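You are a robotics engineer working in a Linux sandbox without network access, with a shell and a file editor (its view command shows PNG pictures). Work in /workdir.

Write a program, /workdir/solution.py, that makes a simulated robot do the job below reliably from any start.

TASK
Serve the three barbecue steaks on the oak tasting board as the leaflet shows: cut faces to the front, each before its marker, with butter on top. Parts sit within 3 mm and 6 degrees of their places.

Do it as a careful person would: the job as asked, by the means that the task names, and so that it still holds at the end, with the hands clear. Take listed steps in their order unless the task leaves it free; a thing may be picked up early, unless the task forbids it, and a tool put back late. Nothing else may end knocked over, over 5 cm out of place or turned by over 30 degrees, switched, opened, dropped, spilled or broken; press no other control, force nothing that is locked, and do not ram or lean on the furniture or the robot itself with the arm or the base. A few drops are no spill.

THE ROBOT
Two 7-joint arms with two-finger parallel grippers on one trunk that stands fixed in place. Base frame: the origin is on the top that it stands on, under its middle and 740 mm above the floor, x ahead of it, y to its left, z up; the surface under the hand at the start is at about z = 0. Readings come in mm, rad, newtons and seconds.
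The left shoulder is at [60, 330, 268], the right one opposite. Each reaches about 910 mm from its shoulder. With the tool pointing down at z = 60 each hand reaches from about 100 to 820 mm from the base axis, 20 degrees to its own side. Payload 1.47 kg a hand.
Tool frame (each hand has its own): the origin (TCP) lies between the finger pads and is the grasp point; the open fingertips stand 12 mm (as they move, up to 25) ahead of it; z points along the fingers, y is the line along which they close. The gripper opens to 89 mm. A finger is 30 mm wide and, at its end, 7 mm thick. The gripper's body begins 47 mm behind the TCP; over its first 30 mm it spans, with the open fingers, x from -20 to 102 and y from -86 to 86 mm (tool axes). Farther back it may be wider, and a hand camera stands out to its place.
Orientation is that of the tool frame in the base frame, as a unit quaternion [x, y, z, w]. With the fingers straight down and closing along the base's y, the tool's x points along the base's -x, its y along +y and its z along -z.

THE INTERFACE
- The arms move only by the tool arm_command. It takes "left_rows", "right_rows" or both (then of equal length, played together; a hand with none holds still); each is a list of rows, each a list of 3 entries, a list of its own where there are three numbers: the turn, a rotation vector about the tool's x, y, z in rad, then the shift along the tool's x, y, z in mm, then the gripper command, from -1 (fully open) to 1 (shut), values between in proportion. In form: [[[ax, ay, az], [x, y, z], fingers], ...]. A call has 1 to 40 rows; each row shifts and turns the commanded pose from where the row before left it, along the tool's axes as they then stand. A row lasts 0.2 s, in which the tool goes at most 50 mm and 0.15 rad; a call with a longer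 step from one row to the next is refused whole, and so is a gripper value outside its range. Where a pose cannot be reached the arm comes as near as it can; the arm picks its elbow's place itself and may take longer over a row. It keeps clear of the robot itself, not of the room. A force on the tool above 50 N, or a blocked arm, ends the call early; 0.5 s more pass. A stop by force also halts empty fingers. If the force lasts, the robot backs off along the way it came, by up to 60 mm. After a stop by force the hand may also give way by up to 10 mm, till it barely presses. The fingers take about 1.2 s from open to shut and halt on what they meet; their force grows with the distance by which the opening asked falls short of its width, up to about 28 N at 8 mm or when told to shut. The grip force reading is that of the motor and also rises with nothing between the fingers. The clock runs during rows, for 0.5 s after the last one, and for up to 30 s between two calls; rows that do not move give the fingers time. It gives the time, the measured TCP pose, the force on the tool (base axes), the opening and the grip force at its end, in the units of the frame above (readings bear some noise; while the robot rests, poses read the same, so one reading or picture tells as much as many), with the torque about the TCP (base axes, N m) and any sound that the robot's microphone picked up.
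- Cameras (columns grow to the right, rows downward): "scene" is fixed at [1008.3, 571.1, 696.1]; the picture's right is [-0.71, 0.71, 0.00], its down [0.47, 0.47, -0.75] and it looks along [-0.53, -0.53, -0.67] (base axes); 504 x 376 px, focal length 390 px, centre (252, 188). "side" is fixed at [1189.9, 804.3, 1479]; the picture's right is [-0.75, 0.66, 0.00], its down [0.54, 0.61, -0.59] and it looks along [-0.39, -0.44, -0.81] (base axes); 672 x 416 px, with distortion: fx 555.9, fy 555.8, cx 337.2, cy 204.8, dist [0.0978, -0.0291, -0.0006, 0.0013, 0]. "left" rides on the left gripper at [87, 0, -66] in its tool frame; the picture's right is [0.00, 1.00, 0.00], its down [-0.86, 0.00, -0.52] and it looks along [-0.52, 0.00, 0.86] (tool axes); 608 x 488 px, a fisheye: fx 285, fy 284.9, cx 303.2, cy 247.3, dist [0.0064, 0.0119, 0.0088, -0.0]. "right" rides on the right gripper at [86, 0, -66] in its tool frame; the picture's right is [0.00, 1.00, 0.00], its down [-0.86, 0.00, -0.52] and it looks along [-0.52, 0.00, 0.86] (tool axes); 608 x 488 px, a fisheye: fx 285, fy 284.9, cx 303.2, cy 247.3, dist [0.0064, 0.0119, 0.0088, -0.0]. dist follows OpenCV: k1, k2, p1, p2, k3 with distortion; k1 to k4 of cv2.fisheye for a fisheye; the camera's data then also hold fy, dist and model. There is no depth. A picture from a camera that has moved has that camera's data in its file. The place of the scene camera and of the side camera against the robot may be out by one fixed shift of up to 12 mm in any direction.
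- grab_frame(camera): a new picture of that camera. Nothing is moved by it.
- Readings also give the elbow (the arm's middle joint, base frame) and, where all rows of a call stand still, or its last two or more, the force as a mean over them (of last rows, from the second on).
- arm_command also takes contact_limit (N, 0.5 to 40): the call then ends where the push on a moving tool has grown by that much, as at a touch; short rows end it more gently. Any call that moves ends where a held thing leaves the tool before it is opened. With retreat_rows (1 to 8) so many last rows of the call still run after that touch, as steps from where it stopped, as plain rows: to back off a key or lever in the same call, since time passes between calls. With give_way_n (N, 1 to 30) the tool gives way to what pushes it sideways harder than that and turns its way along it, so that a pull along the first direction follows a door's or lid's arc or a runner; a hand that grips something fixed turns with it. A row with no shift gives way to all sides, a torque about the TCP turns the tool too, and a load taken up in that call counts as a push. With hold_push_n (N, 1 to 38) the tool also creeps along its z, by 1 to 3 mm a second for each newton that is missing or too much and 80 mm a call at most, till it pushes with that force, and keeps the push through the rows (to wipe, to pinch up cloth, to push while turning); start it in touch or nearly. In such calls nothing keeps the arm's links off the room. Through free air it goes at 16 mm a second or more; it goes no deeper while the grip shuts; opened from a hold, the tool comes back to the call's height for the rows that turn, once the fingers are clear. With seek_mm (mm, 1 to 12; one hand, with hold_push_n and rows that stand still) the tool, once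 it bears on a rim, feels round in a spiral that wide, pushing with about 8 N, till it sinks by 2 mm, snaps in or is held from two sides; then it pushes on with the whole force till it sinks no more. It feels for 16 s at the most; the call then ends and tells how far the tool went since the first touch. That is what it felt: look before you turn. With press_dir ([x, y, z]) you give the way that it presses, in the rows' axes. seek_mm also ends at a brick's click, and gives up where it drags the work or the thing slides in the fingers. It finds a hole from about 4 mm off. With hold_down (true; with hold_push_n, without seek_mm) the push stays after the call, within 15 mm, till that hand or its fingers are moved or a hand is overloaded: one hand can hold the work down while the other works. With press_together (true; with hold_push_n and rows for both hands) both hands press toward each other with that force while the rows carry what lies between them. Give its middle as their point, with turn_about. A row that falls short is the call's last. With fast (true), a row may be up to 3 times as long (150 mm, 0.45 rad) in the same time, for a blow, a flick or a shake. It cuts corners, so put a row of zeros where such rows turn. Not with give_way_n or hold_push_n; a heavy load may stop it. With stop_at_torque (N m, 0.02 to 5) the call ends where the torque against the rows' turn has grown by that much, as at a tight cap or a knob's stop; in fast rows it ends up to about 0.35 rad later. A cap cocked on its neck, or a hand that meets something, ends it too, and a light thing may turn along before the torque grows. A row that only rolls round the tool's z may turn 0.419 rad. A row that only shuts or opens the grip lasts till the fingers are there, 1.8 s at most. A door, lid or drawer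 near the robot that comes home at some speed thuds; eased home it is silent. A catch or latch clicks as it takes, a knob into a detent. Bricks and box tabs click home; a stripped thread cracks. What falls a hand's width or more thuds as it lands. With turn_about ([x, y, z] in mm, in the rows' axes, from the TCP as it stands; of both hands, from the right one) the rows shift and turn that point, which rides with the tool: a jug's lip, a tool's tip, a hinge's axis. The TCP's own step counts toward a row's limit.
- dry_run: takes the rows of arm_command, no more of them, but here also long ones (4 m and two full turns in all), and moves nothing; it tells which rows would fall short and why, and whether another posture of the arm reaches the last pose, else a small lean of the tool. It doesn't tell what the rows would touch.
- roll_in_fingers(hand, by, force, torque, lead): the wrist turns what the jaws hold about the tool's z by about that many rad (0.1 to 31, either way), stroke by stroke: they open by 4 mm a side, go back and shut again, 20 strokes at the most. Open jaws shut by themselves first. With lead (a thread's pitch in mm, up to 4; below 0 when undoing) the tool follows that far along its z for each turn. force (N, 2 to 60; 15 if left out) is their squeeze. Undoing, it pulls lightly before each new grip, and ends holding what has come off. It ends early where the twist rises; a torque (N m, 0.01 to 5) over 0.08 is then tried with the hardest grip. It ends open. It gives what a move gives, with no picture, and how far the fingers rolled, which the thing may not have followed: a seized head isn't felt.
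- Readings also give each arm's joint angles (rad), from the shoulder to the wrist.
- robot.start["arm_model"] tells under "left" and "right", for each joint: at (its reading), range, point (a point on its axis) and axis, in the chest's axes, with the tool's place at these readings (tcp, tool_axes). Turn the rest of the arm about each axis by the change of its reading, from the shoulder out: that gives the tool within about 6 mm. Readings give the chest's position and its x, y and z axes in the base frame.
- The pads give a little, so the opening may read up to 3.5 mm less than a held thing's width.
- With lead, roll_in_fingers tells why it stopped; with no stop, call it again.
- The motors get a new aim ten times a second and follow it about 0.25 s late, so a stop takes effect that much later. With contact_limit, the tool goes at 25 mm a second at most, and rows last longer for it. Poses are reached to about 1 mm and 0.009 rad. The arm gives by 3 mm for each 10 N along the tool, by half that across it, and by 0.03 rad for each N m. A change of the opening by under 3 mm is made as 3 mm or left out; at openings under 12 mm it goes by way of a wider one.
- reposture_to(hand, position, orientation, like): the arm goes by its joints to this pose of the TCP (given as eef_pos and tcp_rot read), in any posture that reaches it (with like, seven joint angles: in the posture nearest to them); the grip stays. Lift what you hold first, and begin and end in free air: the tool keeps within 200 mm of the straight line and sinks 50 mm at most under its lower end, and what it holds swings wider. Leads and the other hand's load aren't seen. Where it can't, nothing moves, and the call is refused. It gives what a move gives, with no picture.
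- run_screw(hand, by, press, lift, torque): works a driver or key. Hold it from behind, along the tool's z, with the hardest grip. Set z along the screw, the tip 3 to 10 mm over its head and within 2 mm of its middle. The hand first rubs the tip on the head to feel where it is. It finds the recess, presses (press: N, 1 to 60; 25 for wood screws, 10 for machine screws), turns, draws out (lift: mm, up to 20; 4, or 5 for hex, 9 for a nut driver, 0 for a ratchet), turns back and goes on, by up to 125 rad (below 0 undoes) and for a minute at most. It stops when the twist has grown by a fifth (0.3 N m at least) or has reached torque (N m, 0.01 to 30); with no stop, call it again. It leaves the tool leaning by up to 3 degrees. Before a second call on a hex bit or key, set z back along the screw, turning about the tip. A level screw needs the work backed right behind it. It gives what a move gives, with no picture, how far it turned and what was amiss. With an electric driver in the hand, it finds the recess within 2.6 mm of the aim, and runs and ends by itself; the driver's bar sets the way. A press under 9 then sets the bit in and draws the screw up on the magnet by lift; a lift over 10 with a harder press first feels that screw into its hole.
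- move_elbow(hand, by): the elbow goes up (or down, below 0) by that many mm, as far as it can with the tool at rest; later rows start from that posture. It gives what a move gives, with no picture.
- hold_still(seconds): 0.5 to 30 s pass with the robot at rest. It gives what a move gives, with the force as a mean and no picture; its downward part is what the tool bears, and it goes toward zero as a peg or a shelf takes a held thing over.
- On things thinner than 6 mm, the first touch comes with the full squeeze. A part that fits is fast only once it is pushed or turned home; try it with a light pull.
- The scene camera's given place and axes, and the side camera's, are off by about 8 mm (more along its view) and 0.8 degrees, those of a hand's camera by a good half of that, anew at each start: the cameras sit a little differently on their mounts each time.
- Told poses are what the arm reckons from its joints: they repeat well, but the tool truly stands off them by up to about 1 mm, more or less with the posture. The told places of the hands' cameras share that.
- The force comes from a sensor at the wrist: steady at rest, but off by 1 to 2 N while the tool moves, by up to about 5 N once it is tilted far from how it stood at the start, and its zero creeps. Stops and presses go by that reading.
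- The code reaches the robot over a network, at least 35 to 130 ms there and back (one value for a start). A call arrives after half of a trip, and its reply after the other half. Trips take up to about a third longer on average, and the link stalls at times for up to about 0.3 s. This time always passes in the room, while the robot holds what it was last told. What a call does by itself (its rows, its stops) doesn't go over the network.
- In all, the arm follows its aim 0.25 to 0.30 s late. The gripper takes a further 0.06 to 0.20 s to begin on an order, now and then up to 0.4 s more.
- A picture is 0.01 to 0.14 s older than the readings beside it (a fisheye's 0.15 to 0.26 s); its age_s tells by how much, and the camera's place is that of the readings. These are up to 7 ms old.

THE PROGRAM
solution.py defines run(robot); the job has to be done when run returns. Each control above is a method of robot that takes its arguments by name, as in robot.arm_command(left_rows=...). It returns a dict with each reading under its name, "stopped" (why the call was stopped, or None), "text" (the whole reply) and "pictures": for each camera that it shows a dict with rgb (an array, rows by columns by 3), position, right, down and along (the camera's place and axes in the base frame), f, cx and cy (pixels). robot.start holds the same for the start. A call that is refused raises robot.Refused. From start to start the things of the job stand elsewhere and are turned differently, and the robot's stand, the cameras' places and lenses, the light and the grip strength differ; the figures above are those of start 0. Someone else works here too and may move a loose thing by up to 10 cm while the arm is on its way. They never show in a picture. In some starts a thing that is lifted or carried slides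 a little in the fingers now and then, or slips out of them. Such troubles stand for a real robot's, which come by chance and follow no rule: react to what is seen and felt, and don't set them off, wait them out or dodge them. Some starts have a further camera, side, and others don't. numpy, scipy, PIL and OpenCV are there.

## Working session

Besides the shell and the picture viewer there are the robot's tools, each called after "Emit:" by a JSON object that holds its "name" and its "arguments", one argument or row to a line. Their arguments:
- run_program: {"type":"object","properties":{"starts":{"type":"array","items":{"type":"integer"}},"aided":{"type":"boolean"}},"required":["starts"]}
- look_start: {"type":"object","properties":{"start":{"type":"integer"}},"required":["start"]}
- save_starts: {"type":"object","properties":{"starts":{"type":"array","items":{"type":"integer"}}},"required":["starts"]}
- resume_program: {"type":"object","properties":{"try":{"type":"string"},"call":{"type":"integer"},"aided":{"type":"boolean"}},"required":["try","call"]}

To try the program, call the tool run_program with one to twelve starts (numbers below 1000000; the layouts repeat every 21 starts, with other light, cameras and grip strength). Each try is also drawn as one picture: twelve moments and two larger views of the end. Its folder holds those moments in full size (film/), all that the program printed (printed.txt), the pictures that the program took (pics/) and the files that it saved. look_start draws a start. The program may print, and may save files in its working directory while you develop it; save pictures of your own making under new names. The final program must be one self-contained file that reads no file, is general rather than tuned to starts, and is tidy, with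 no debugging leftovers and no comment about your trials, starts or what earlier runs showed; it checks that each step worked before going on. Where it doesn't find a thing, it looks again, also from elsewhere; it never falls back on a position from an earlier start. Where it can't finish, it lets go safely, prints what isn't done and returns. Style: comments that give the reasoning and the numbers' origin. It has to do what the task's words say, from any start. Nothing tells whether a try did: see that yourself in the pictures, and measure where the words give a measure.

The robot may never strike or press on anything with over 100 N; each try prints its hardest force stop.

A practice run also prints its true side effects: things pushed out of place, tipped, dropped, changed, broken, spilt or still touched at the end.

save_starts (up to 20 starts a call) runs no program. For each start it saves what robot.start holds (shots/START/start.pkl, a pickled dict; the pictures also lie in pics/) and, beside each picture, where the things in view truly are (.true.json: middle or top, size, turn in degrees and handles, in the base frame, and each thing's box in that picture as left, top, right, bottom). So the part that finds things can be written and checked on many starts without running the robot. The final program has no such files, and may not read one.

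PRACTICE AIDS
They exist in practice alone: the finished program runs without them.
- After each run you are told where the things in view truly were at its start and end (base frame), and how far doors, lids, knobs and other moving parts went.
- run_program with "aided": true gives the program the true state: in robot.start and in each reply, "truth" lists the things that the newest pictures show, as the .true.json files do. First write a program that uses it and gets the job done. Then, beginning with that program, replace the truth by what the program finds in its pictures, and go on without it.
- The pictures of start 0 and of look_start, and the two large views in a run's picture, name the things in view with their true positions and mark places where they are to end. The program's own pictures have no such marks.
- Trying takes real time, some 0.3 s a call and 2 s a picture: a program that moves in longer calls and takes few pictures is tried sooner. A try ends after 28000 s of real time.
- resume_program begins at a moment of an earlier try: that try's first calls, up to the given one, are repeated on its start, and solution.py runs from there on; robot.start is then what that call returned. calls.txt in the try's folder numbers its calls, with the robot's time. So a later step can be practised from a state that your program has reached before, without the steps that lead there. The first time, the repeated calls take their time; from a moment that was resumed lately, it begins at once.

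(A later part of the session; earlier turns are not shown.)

View /workdir/v/m0.png

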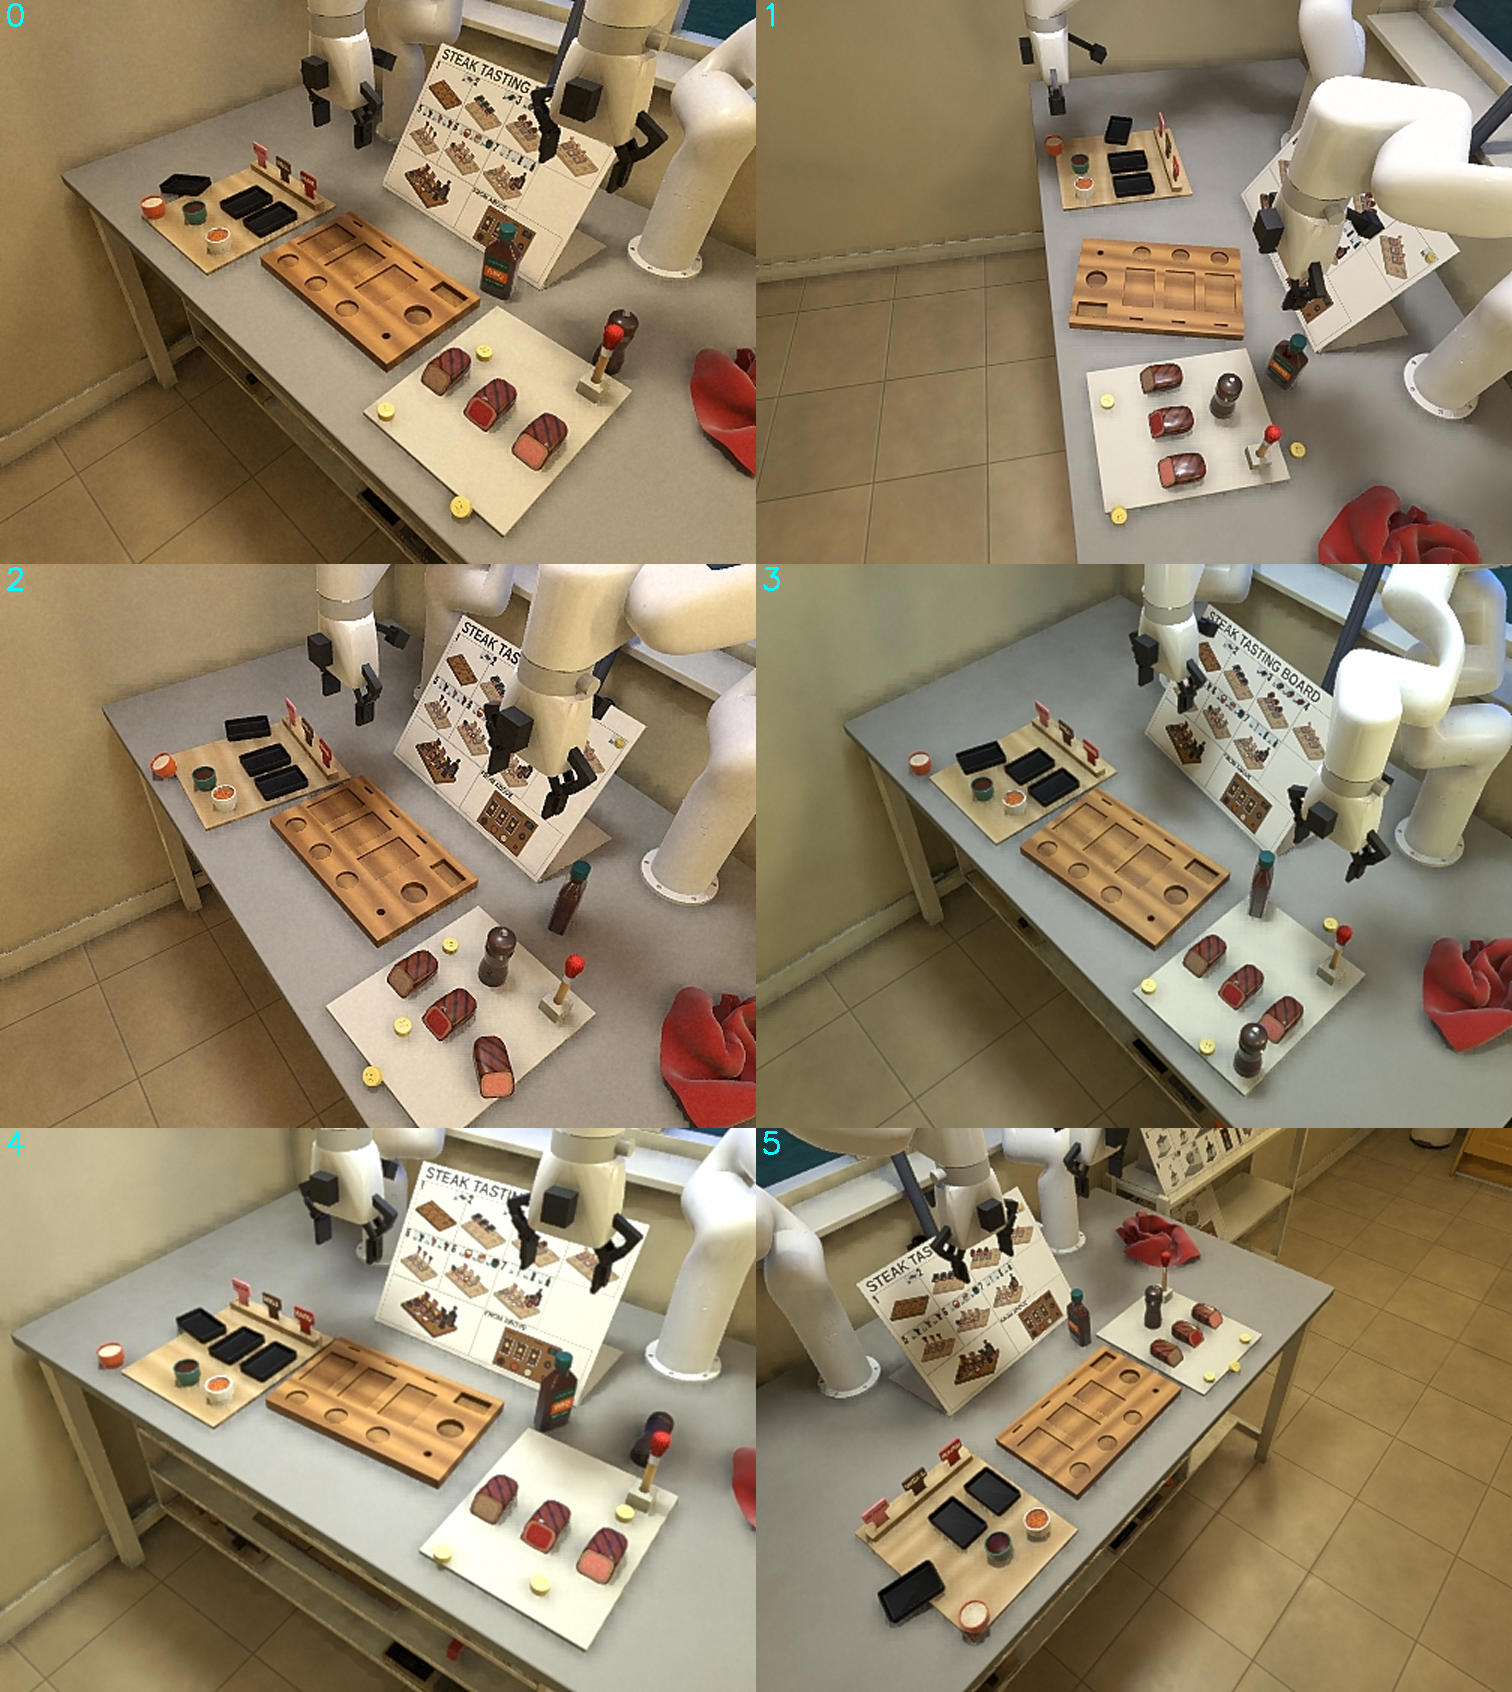

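View /workdir/v/m1.png

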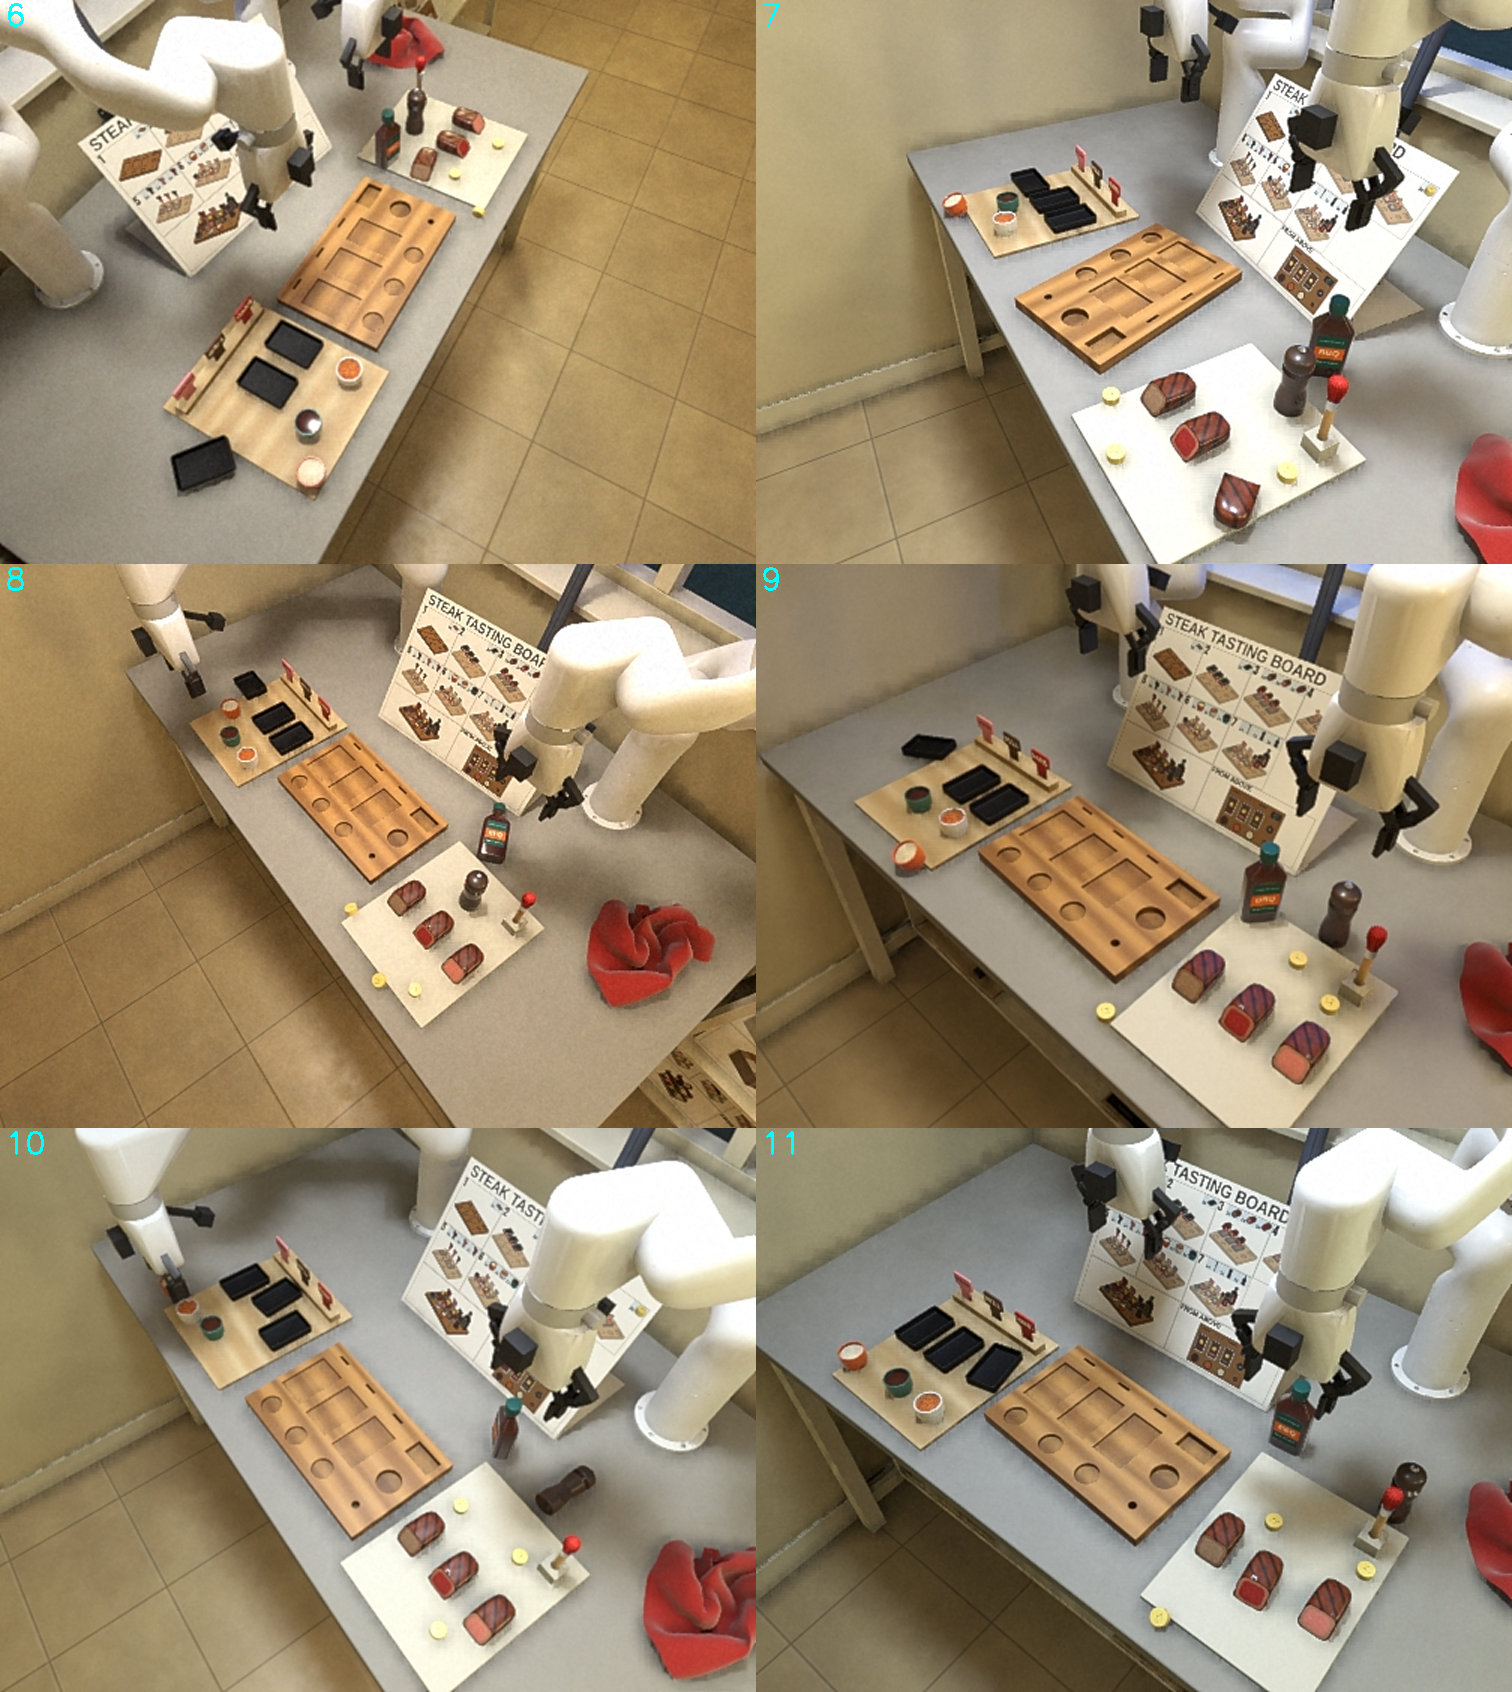

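View /workdir/v/m2.png

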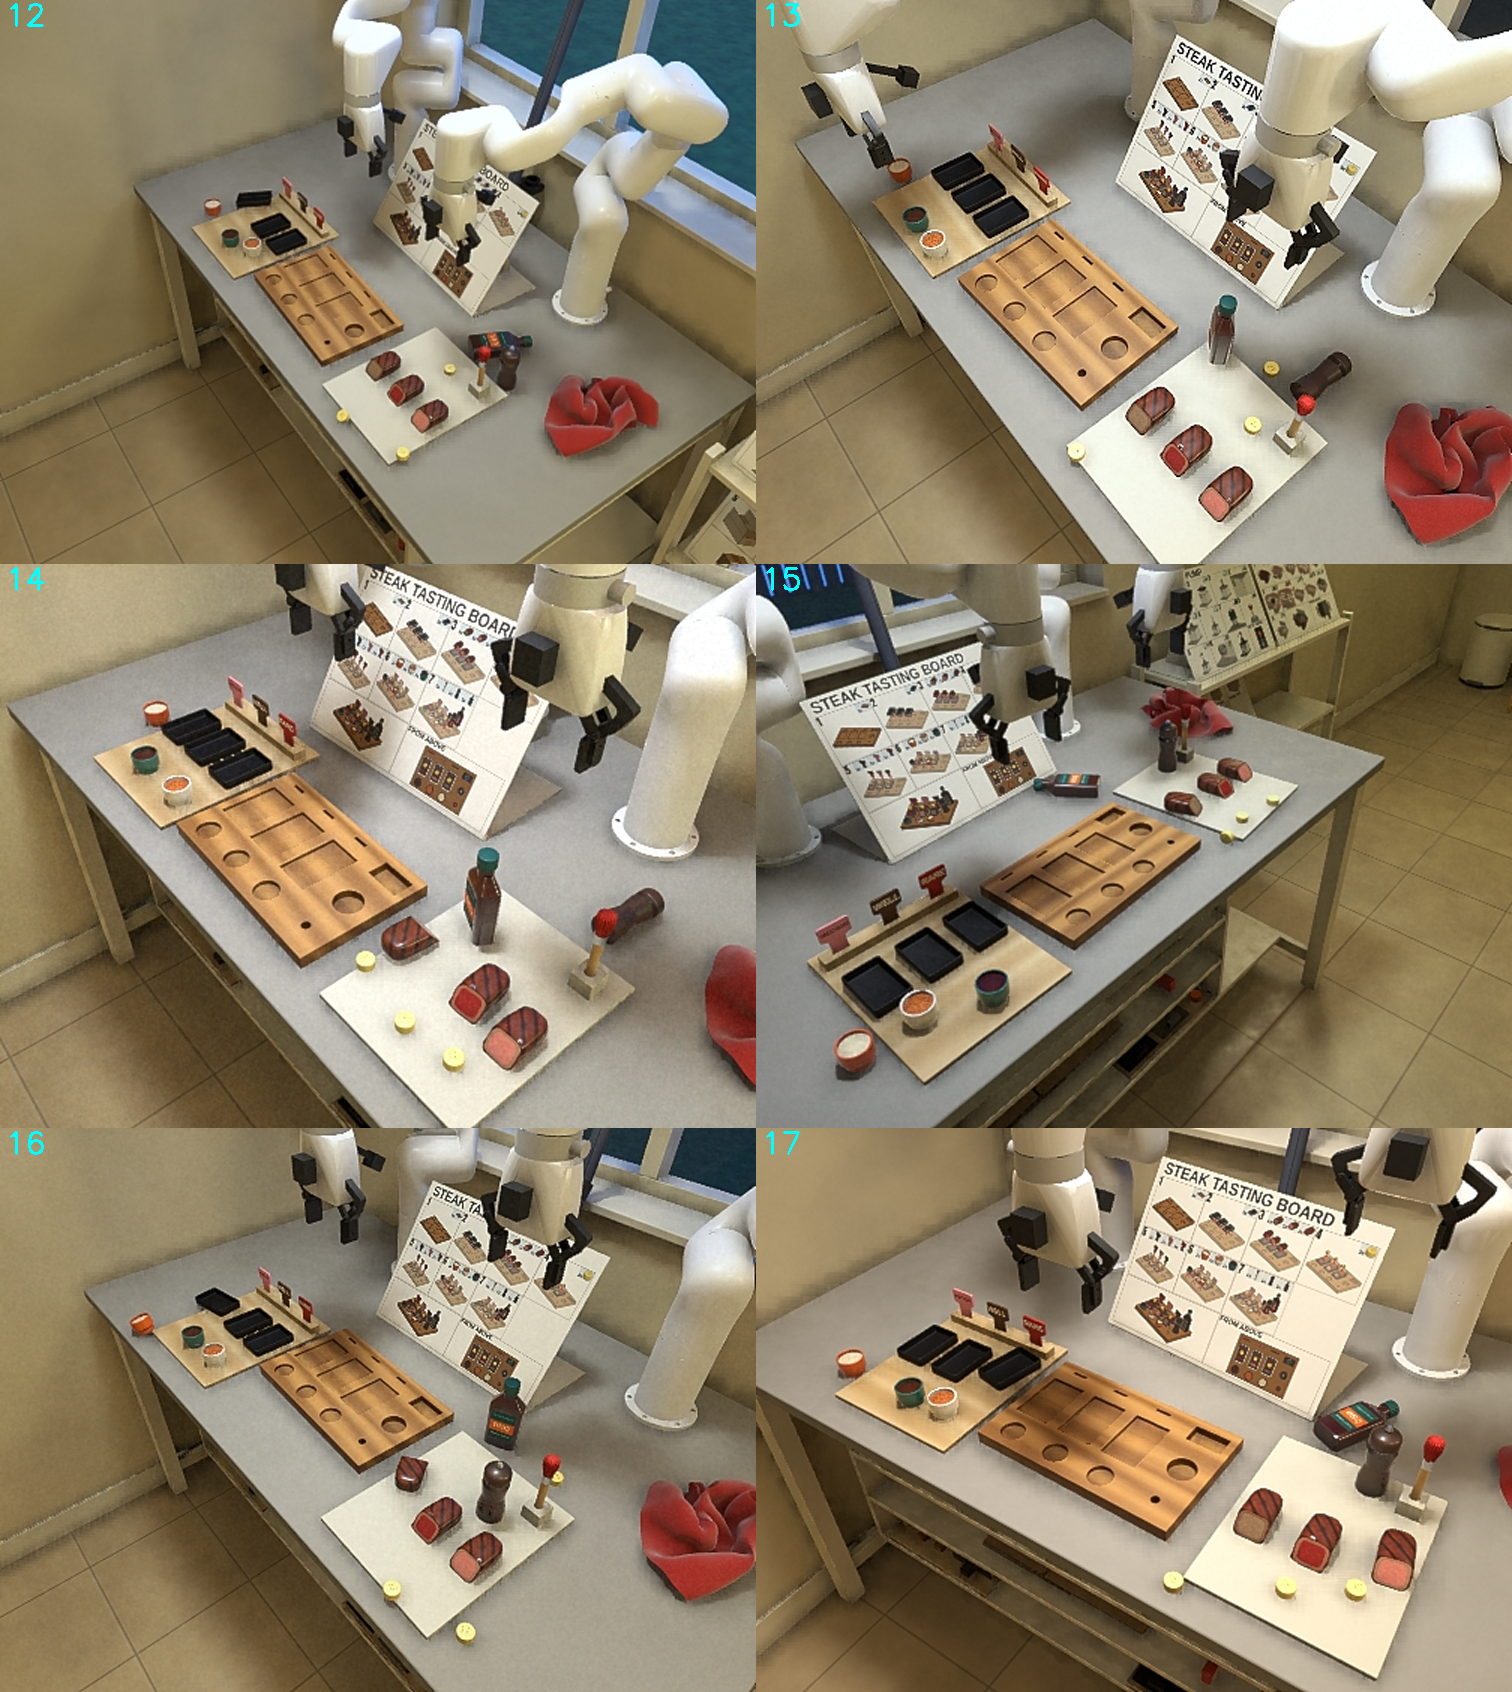

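View /workdir/v/m3.png

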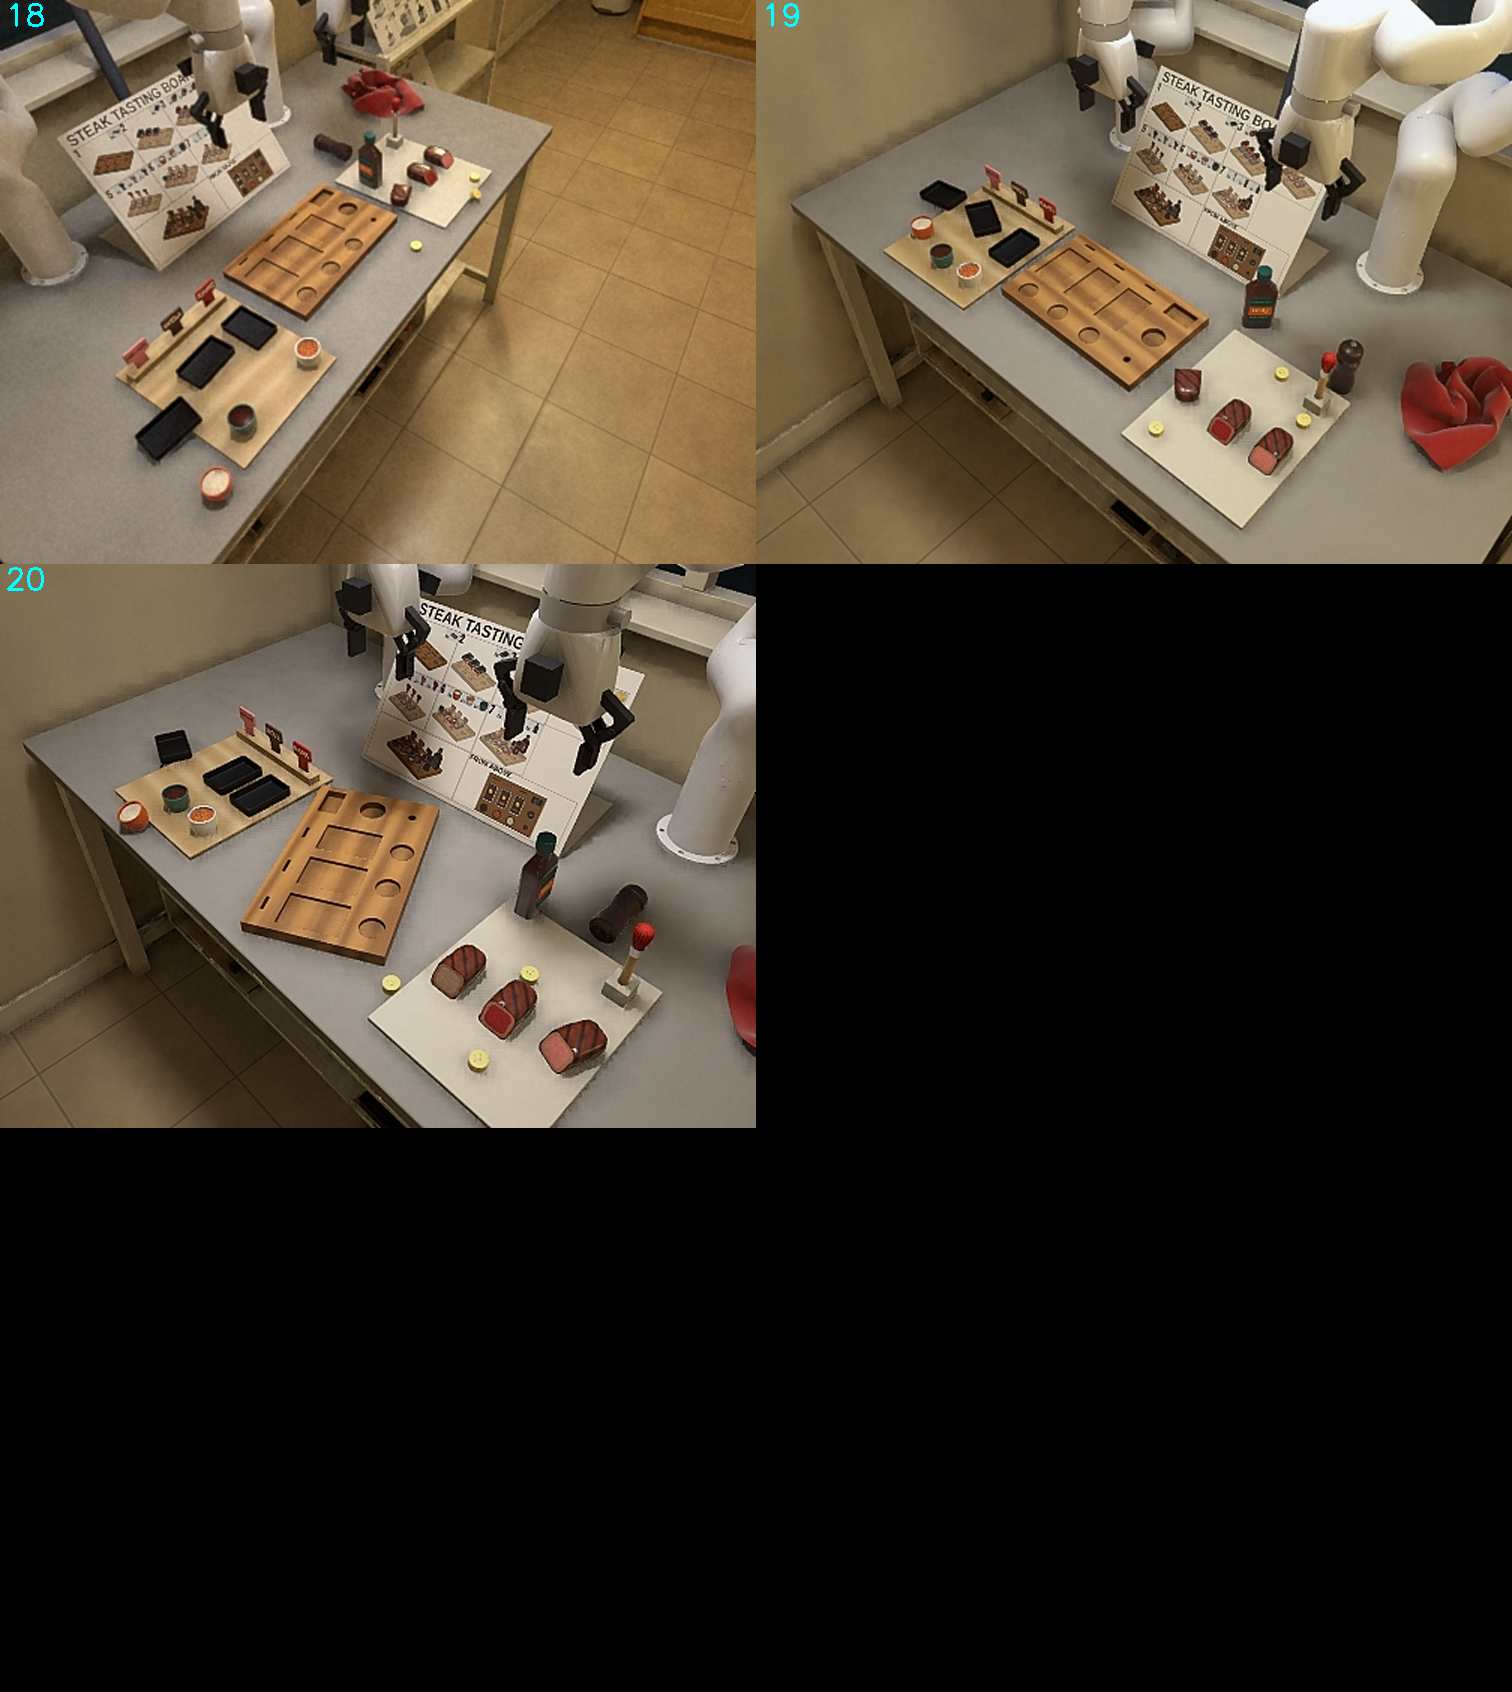

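```bash
cd /workdir; cat > devlib.py <<'EOF'
import numpy as np, cv2, pickle, json, glob
from scipy.spatial.transform import Rotation as Rot
def rays(p, uv):
    uv=np.atleast_2d(np.asarray(uv,float))
    K=np.array([[p['f'],0,p['cx']],[0,p.get('fy',p['f']),p['cy']],[0,0,1]])
    if p.get('model')=='fisheye':
        x=(uv-K[:2,2])/[K[0,0],K[1,1]]; td=np.linalg.norm(x,axis=1); t=td.copy(); k=p['dist']
        for _ in range(12): t=td/(1+k[0]*t**2+k[1]*t**4+k[2]*t**6+k[3]*t**8)
        d=np.c_[x*(np.sin(t)/np.maximum(td,1e-9))[:,None],np.cos(t)]
    else:
        x=cv2.undistortPoints(uv[:,None],K,np.array(p.get('dist',np.zeros(5)),float))[:,0]
        d=np.c_[x,np.ones(len(x))]; d/=np.linalg.norm(d,axis=1)[:,None]
    return d@np.array([p['right'],p['down'],p['along']])
def onz(p,uv,z):
    d=rays(p,uv); c=np.array(p['position']); return c+d*((z-c[2])/d[:,2])[:,None]
def proj(p,X):
    X=np.asarray(X,float); c=(X-p['position'])@np.array([p['right'],p['down'],p['along']]).T
    if p.get('model')=='fisheye':
        r=np.hypot(c[...,0],c[...,1]); t=np.arctan2(r,c[...,2]); k=p['dist']
        s=t*(1+k[0]*t**2+k[1]*t**4+k[2]*t**6+k[3]*t**8)/np.maximum(r,1e-9)
        x,y=c[...,0]*s,c[...,1]*s
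    else:
        x,y=c[...,0]/c[...,2],c[...,1]/c[...,2]
        if 'dist' in p:
            k=p['dist']; r2=x*x+y*y; s=1+k[0]*r2+k[1]*r2**2+k[4]*r2**3
            x,y=x*s+2*k[2]*x*y+k[3]*(r2+2*x*x),y*s+k[2]*(r2+2*y*y)+2*k[3]*x*y
    return np.stack([p['f']*x+p['cx'],p.get('fy',p['f'])*y+p['cy']],-1)
def ortho(p,o,ex,ey,w,h,res):
    u,v=np.meshgrid((np.arange(int(w/res))+.5)*res-w/2,(np.arange(int(h/res))+.5)*res-h/2)
    X=np.array(o)+u[...,None]*np.array(ex)+v[...,None]*np.array(ey)
    m=proj(p,X).astype(np.float32)
    return cv2.remap(p['rgb'],m[...,0],m[...,1],cv2.INTER_CUBIC)
def start(s): return pickle.load(open(f'shots/{s}/start.pkl','rb'))
def truth(s):
    d={}
    for f in glob.glob(f'shots/{s}/pics/*.true.json'):
        for t in json.load(open(f))['things']: d[(t['name'],tuple(t['centre']))]=t
    return list(d.values())
def save(n,rgb): cv2.imwrite(n,np.ascontiguousarray(rgb[...,::-1]) if rgb.ndim==3 else rgb)
EOF
python3 -c "
from devlib import *
s=start(0); p=s['pictures']['scene']; q=s['pictures']['side']
print(onz(p,[(255,124),(363,192),(403,164)],0))
print(onz(p,[(41,117),(311,375)],0))
for i in range(21):
    s=start(i); print(i,s['left_eef_pos'],s['left_tcp_rot'],s['right_eef_pos'],s['right_tcp_rot'],s['left_joint angles'][-1],s['right_joint angles'][-1],s['chest position'], s['arm_model']['left']['point'][0], s['pictures']['left']['f'],s['pictures']['left']['rgb'].shape,s['pictures']['right']['rgb'].shape,s['pictures']['left'].get('model'),s['pictures']['scene']['position'])
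    for h in ('left','right'):
        R=Rot.from_quat(s[h+'_tcp_rot']).as_matrix(); p=s['pictures'][h]
        print('     ',(R.T@(p['position']-s[h+'_eef_pos'])).round(1),(R.T@p['along']).round(3),(R.T@p['right']).round(3),p['f'],p['cx'],p['cy'],p.get('dist'))
"
```

```text
[[ 226.1824013  -192.83967451    0.        ]
 [ 260.41870976  241.98967602    0.        ]
 [  76.65997996  257.32811941    0.        ]]
[[ 703.07107974 -733.65390671    0.        ]
 [ 730.74112125  440.1634284     0.        ]]
0 [372.4, 275.3, 298.8] [0.0, 1.0, 0.0, 0.0] [455.2, -84.2, 246.0] [0.001, 1.0, 0.0, 0.0] -2.646 -2.587 [-0.1, 0.0, 268.0] [60.0, 330.0, 0.0] 285.0 (488, 608, 3) (488, 608, 3) fisheye [1008.3  571.1  696.1]
      [ 88.    0.4 -65.9] [-0.52  -0.     0.854] [-0.001  1.     0.   ] 285.0 303.2 247.3 [ 0.0064  0.0119  0.0088 -0.    ]
      [ 87.2   0.1 -65.7] [-0.518  0.     0.855] [-0.  1. -0.] 285.0 303.2 247.3 [ 0.0064  0.0119  0.0088 -0.    ]
1 [396.5, 238.6, 294.1] [0.0, 1.0, 0.0, 0.001] [665.4, -330.4, 216.3] [0.001, 1.0, 0.001, -0.001] -2.541 -2.955 [-0.1, -0.2, 267.9] [60.0, 330.0, 0.0] 285.0 (488, 608, 3) (488, 608, 3) fisheye [682.9 634.5 865.8]
      [ 87.2   0.8 -66.5] [-0.517 -0.001  0.856] [0.001 1.    0.002] 285.0 303.2 247.3 [ 0.0064  0.0119  0.0088 -0.    ]
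      [ 87.4  -0.1 -65.4] [-0.518 -0.001  0.855] [0.001 1.    0.002] 285.0 303.2 247.3 [ 0.0064  0.0119  0.0088 -0.    ]
2 [401.9, 230.0, 298.5] [0.0, 1.0, 0.0, 0.0] [450.5, -106.6, 250.6] [0.0, 1.0, 0.0, 0.0] -2.642 -2.621 [-0.0, 0.1, 267.9] [60.0, 330.0, 0.0] 285.0 (488, 608, 3) (488, 608, 3) fisheye [879.  603.5 793.1]
      [ 86.5   0.8 -66.6] [-0.518  0.001  0.855] [-0.     1.    -0.001] 285.0 303.2 247.3 [ 0.0064  0.0119  0.0088 -0.    ]
      [ 87.3   0.6 -65.5] [-0.518  0.001  0.855] [-0.001  1.    -0.002] 285.0 303.2 247.3 [ 0.0064  0.0119  0.0088 -0.    ]
3 [422.7, 326.4, 246.2] [0.0, 1.0, 0.0, 0.0] [386.5, -61.9, 294.2] [0.0, 1.0, 0.0, 0.0] 2.731 -2.459 [0.2, 0.0, 268.1] [60.0, 330.0, 0.0] 285.0 (488, 608, 3) (488, 608, 3) fisheye [1124.3  691.  1108.6]
      [ 86.5   0.8 -66.5] [-0.517 -0.     0.856] [-0.002  1.    -0.002] 285.0 303.2 247.3 [ 0.0064  0.0119  0.0088 -0.    ]
      [ 86.5   0.9 -65.6] [-0.517 -0.     0.856] [-0.002  1.    -0.001] 285.0 303.2 247.3 [ 0.0064  0.0119  0.0088 -0.    ]
4 [407.3, 219.8, 309.6] [0.0, 1.0, 0.0, 0.0] [452.9, -95.1, 265.9] [0.0, 1.0, 0.0, 0.0] -2.609 -2.606 [-0.1, -0.1, 267.9] [60.0, 330.0, 0.0] 285.0 (488, 608, 3) (488, 608, 3) fisheye [1155.3  509.2  763.8]
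      [ 85.7   0.5 -66.4] [-0.516 -0.     0.856] [0.    1.    0.001] 285.0 303.2 247.3 [ 0.0064  0.0119  0.0088 -0.    ]
      [ 86.7   0.9 -65.6] [-0.516  0.     0.856] [0. 1. 0.] 285.0 303.2 247.3 [ 0.0064  0.0119  0.0088 -0.    ]
5 [357.1, 160.6, 345.8] [0.001, 1.0, 0.001, 0.0] [365.3, -141.4, 330.2] [0.002, 1.0, 0.001, 0.0] -2.417 -2.414 [-0.1, 0.1, 267.9] [60.0, 330.0, 0.0] 285.0 (488, 608, 3) (488, 608, 3) fisheye [1068.5 -622.9  891.6]
      [ 86.2   0.6 -66.4] [-0.517 -0.001  0.856] [-0.001  1.     0.001] 285.0 303.2 247.3 [ 0.0064  0.0119  0.0088 -0.    ]
      [ 86.8   0.6 -65.8] [-0.518 -0.003  0.855] [-0.002  1.     0.002] 285.0 303.2 247.3 [ 0.0064  0.0119  0.0088 -0.    ]
6 [412.6, 209.5, 247.0] [0.0, 1.0, 0.0, 0.0] [448.1, -114.6, 241.3] [0.0, 1.0, 0.0, 0.0] -2.719 -2.635 [0.1, -0.1, 268.0] [60.0, 330.0, 0.0] 285.0 (488, 608, 3) (488, 608, 3) fisheye [ 855.4 -526.4  929.9]
      [ 85.9   1.  -66.7] [-0.517  0.002  0.856] [ 0.002  1.    -0.001] 285.0 303.2 247.3 [ 0.0064  0.0119  0.0088 -0.    ]
      [ 86.3   1.1 -65.5] [-0.517  0.002  0.856] [ 0.002  1.    -0.001] 285.0 303.2 247.3 [ 0.0064  0.0119  0.0088 -0.    ]
7 [385.8, 255.4, 288.6] [0.0, 1.0, 0.0, 0.0] [372.1, -120.8, 303.5] [-0.001, 1.0, 0.001, 0.0] -2.761 -2.447 [-0.1, 0.0, 267.9] [60.0, 330.0, 0.0] 285.0 (488, 608, 3) (488, 608, 3) fisheye [905.6 696.2 674.4]
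      [ 85.6   0.  -66.5] [-0.517 -0.     0.856] [0.    1.    0.001] 285.0 303.2 247.3 [ 0.0064  0.0119  0.0088 -0.    ]
      [ 85.8   0.5 -65.7] [-0.518 -0.001  0.856] [-0.001  1.     0.001] 285.0 303.2 247.3 [ 0.0064  0.0119  0.0088 -0.    ]
8 [363.4, 286.6, 256.3] [0.0, 1.0, 0.0, 0.0] [665.0, -330.1, 215.7] [-0.002, 1.0, -0.002, 0.0] -2.47 -2.824 [0.1, 0.2, 268.0] [60.0, 330.0, 0.0] 285.0 (488, 608, 3) (488, 608, 3) fisheye [849.6 525.9 925.4]
      [ 85.3   0.1 -66.5] [-0.518  0.001  0.855] [-0.     1.    -0.001] 285.0 303.2 247.3 [ 0.0064  0.0119  0.0088 -0.    ]
      [ 85.4   0.4 -65.5] [-0.518  0.001  0.855] [ 0.     1.    -0.001] 285.0 303.2 247.3 [ 0.0064  0.0119  0.0088 -0.    ]
9 [429.3, 323.3, 262.8] [0.001, 1.0, 0.0, 0.0] [382.0, -89.2, 301.1] [0.001, 1.0, 0.0, 0.0] -2.801 -2.47 [0.0, 0.1, 268.1] [60.0, 330.0, 0.0] 285.0 (488, 608, 3) (488, 608, 3) fisheye [993.8 541.3 739.8]
      [ 85.8  -0.4 -66.4] [-0.517 -0.     0.856] [-0.001  1.    -0.   ] 285.0 303.2 247.3 [ 0.0064  0.0119  0.0088 -0.    ]
      [ 85.5   0.  -65.7] [-0.517 -0.     0.856] [-0.001  1.    -0.   ] 285.0 303.2 247.3 [ 0.0064  0.0119  0.0088 -0.    ]
10 [398.4, 235.1, 294.5] [0.0, 1.0, 0.0, 0.0] [665.4, -329.9, 179.0] [0.0, 1.0, 0.0, 0.0] -2.601 -2.737 [-0.0, 0.0, 267.8] [60.0, 330.0, 0.0] 285.0 (488, 608, 3) (488, 608, 3) fisheye [800.6 471.3 916.6]
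      [ 85.8  -0.6 -66.5] [-0.517  0.     0.856] [-0.002  1.    -0.001] 285.0 303.2 247.3 [ 0.0064  0.0119  0.0088 -0.    ]
      [ 85.6  -0.3 -65.7] [-0.518  0.     0.855] [-0.001  1.    -0.001] 285.0 303.2 247.3 [ 0.0064  0.0119  0.0088 -0.    ]
11 [450.9, 242.2, 246.4] [0.0, 1.0, -0.001, 0.0] [387.2, -58.7, 291.6] [0.0, 1.0, 0.0, 0.0] -2.827 -2.461 [0.2, 0.2, 267.8] [60.0, 330.0, 0.0] 285.0 (488, 608, 3) (488, 608, 3) fisheye [992.2 449.2 867.2]
      [ 86.2  -0.6 -66.6] [-0.518  0.001  0.855] [-0.     1.    -0.001] 285.0 303.2 247.3 [ 0.0064  0.0119  0.0088 -0.    ]
      [ 85.7  -0.3 -65.8] [-0.517  0.     0.856] [-0.  1.  0.] 285.0 303.2 247.3 [ 0.0064  0.0119  0.0088 -0.    ]
12 [399.0, 234.4, 271.1] [0.0, 1.0, 0.0, 0.0] [380.3, -92.3, 288.7] [0.0, 1.0, 0.0, 0.0] -2.74 -2.457 [-0.1, 0.0, 267.9] [60.0, 330.0, 0.0] 285.0 (488, 608, 3) (488, 608, 3) fisheye [1188.6 1129.6 1230.5]
      [ 86.9  -0.2 -66.4] [-0.516 -0.001  0.856] [-0.002  1.     0.   ] 285.0 303.2 247.3 [ 0.0064  0.0119  0.0088 -0.    ]
      [ 87.   -1.  -66.1] [-0.516 -0.001  0.856] [-0.001  1.     0.   ] 285.0 303.2 247.3 [ 0.0064  0.0119  0.0088 -0.    ]
13 [389.1, 250.3, 309.4] [0.0, 1.0, 0.0, 0.0] [664.8, -329.6, 215.8] [-0.001, 1.0, 0.0, -0.001] -2.623 2.831 [0.0, 0.2, 267.9] [60.0, 330.0, 0.0] 285.0 (488, 608, 3) (488, 608, 3) fisheye [847.3 540.  873.5]
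      [ 85.8   0.1 -66.4] [-0.516  0.001  0.856] [ 0.001  1.    -0.001] 285.0 303.2 247.3 [ 0.0064  0.0119  0.0088 -0.    ]
      [ 86.    0.7 -65.8] [-0.517  0.001  0.856] [-0.     1.    -0.001] 285.0 303.2 247.3 [ 0.0064  0.0119  0.0088 -0.    ]
14 [391.7, 343.7, 321.8] [0.001, 1.0, -0.001, 0.0] [389.1, -44.6, 281.3] [0.001, 1.0, 0.0, 0.0] -2.684 -2.433 [0.2, 0.1, 268.1] [60.0, 330.0, 0.0] 285.0 (488, 608, 3) (488, 608, 3) fisheye [916.8 719.  746. ]
      [ 86.8  -0.9 -66.7] [-0.517  0.001  0.856] [ 0.001  1.    -0.001] 285.0 303.2 247.3 [ 0.0064  0.0119  0.0088 -0.    ]
      [ 85.9  -0.9 -66. ] [-0.517  0.001  0.856] [0.001 1.    0.   ] 285.0 303.2 247.3 [ 0.0064  0.0119  0.0088 -0.    ]
15 [423.0, 293.1, 276.4] [0.001, 1.0, 0.0, 0.0] [496.3, -91.2, 259.7] [0.0, 1.0, 0.0, 0.0] -2.819 -2.625 [0.1, -0.2, 267.9] [60.0, 330.0, 0.0] 285.0 (488, 608, 3) (488, 608, 3) fisheye [1164.7 -615.7  663.8]
      [ 86.3  -1.  -66.6] [-0.516 -0.     0.857] [-0.  1.  0.] 285.0 303.2 247.3 [ 0.0064  0.0119  0.0088 -0.    ]
      [ 85.6  -0.6 -65.5] [-0.516 -0.     0.856] [-0.001  1.    -0.   ] 285.0 303.2 247.3 [ 0.0064  0.0119  0.0088 -0.    ]
16 [349.3, 177.1, 326.7] [0.0, 1.0, 0.0, 0.0] [437.9, -149.1, 294.2] [0.0, 1.0, -0.002, 0.0] -2.407 -2.602 [0.1, -0.0, 267.9] [60.0, 330.0, 0.0] 285.0 (488, 608, 3) (488, 608, 3) fisheye [979.5 595.9 722.6]
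      [ 86.2   0.6 -66.5] [-0.518  0.001  0.855] [ 0.001  1.    -0.   ] 285.0 303.2 247.3 [ 0.0064  0.0119  0.0088 -0.    ]
      [ 86.6   0.7 -65.7] [-0.519  0.002  0.855] [ 0.001  1.    -0.001] 285.0 303.2 247.3 [ 0.0064  0.0119  0.0088 -0.    ]
17 [369.3, 278.9, 350.7] [-0.001, 1.0, 0.0, 0.0] [555.7, -59.8, 261.3] [0.0, 1.0, 0.0, 0.0] -2.58 -2.503 [0.0, -0.1, 268.0] [60.0, 330.0, 0.0] 285.0 (488, 608, 3) (488, 608, 3) fisheye [1147.1  436.   710.8]
      [ 86.6   1.  -66.7] [-0.516  0.002  0.856] [ 0.001  1.    -0.002] 285.0 303.2 247.3 [ 0.0064  0.0119  0.0088 -0.    ]
      [ 86.9   0.8 -65.8] [-0.517  0.002  0.856] [ 0.     1.    -0.002] 285.0 303.2 247.3 [ 0.0064  0.0119  0.0088 -0.    ]
18 [373.0, 273.3, 297.1] [0.0, 1.0, 0.001, 0.0] [388.2, -55.4, 294.2] [0.001, 1.0, 0.0, 0.0] -2.683 -2.454 [0.1, 0.1, 268.0] [60.0, 330.0, 0.0] 285.0 (488, 608, 3) (488, 608, 3) fisheye [1020.1 -598.5  823.4]
      [ 87.2  -0.1 -66.8] [-0.518  0.     0.855] [ 0.  1. -0.] 285.0 303.2 247.3 [ 0.0064  0.0119  0.0088 -0.    ]
      [ 87.1  -0.5 -65.7] [-0.519  0.     0.855] [0.001 1.    0.001] 285.0 303.2 247.3 [ 0.0064  0.0119  0.0088 -0.    ]
19 [373.4, 273.1, 350.7] [-0.001, 1.0, 0.0, -0.001] [375.7, -113.2, 319.7] [0.001, 1.0, 0.001, 0.001] -2.536 -2.477 [-0.0, 0.0, 268.0] [60.0, 330.0, 0.0] 285.0 (488, 608, 3) (488, 608, 3) fisheye [1178.6  685.5 1053.9]
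      [ 87.2  -0.  -66.4] [-0.518 -0.001  0.855] [-0.     1.     0.001] 285.0 303.2 247.3 [ 0.0064  0.0119  0.0088 -0.    ]
      [ 87.6  -0.3 -66. ] [-0.517 -0.001  0.856] [0.    1.    0.001] 285.0 303.2 247.3 [ 0.0064  0.0119  0.0088 -0.    ]
20 [408.0, 218.3, 294.5] [0.0, 1.0, 0.0, 0.0] [382.9, -82.1, 284.3] [-0.001, 1.0, 0.0, 0.0] -2.639 -2.466 [0.1, -0.0, 268.0] [60.0, 330.0, 0.0] 285.0 (488, 608, 3) (488, 608, 3) fisheye [1004.3  547.4  731.6]
      [ 87.1   0.2 -66.9] [-0.517  0.     0.856] [0.001 1.    0.   ] 285.0 303.2 247.3 [ 0.0064  0.0119  0.0088 -0.    ]
      [ 87.   -0.5 -65.8] [-0.517 -0.     0.856] [0.    1.    0.001] 285.0 303.2 247.3 [ 0.0064  0.0119  0.0088 -0.    ]
```

```bash
cd /workdir; cat > mot.py <<'EOF'
import numpy as np, os, sys, time, pickle
from scipy.spatial.transform import Rotation as Rot
def down(yaw=0, pitch=0, roll=0):
    R=Rot.from_euler('z',yaw,degrees=True)*Rot.from_euler('y',pitch,degrees=True)*Rot.from_euler('x',roll,degrees=True)
    return R.as_matrix()@np.diag([-1.,1,-1])
class M:
    def __init__(s,robot): s.r=robot; s.last=robot.start; s.g={'left':-1,'right':-1}; s.n=0
    def pose(s,h): return np.array(s.last[h+'_eef_pos']),Rot.from_quat(s.last[h+'_tcp_rot']).as_matrix()
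    def go(s,h,p,R=None,step=35,g=None,quiet=False,**kw):
        p0,R0=s.pose(h); p=np.array(p,float)
        if R is None: R=R0
        if g is not None: s.g[h]=g
        w=Rot.from_matrix(R0.T@R).as_rotvec()
        n=int(max(1,np.ceil(np.linalg.norm(p-p0)/step),np.ceil(np.linalg.norm(w)/0.13)))
        rows=[];Rc=R0
        for i in range(n):
            rows.append([list(w/n),list(Rc.T@(p-p0)/n),s.g[h]]); Rc=Rc@Rot.from_rotvec(w/n).as_matrix()
        for i in range(0,n,40): s.last=s.r.arm_command(**{h+'_rows':rows[i:i+40]},**kw)
        p1,R1=s.pose(h)
        if not quiet: print(h,'go',p.round(1),'err',(p1-p).round(1),np.degrees(Rot.from_matrix(R1@R.T).as_rotvec()).round(2),s.last['stopped'],s.last[h+'_joint angles'],'F',s.last[h+'_wrist_force'],'t',s.last['time_s'])
        return s.last
    def grip(s,h,w,n=2):
        s.g[h]=float(np.clip(1-2*w/89,-1,1))
        s.last=s.r.arm_command(**{h+'_rows':[[[0,0,0],[0,0,0],s.g[h]]]*n})
        print(h,'grip',w,s.last[h+'_opening'],s.last[h+'_finger_force'],s.last[h+'_wrist_force'],s.last['time_s'])
    def shot(s,c,tag=''):
        r=s.r.grab_frame(camera=c); p=dict(r['pictures'][c]); p['state']={k:v for k,v in s.last.items() if k not in('pictures','text')}; p['cam']=c; p['tag']=tag
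        pickle.dump(p,open(f'shot{s.n:03d}.pkl','wb')); s.n+=1
        return r
EOF
cat > e1.py <<'EOF'
def run(robot):
    print(os.getcwd(), os.path.exists('/workdir/devlib.py'), sys.version)
    m=M(robot)
    r=m.go('right',[480,-330,260],down())
    print(r['text'], r.keys(), r['pictures'].keys())
    r=m.shot('right'); print(r['text'], r.keys())
    m.go('left',[450,150,300],down())
    m.shot('left')
    m.go('left',[450,100,300],down(-90))
    m.shot('left')
    m.go('left',[400,50,300],down(-179))
    m.shot('left')
    m.go('left',[270,25,245],down(-179,-29))
    m.shot('left')
    for y,x,z in [(120,200,240),(20,195,240),(-70,190,240),(-70,235,180),(30,240,180),(110,245,180),(110,280,120),(-70,270,120)]:
        m.go('left',[x,y,z],down(-179,-29))
        m.shot('left')
    m.go('left',[400,50,300],down(-179))
    m.shot('scene')
EOF
cat mot.py e1.py > solution.py
```

```text
(no output)
```

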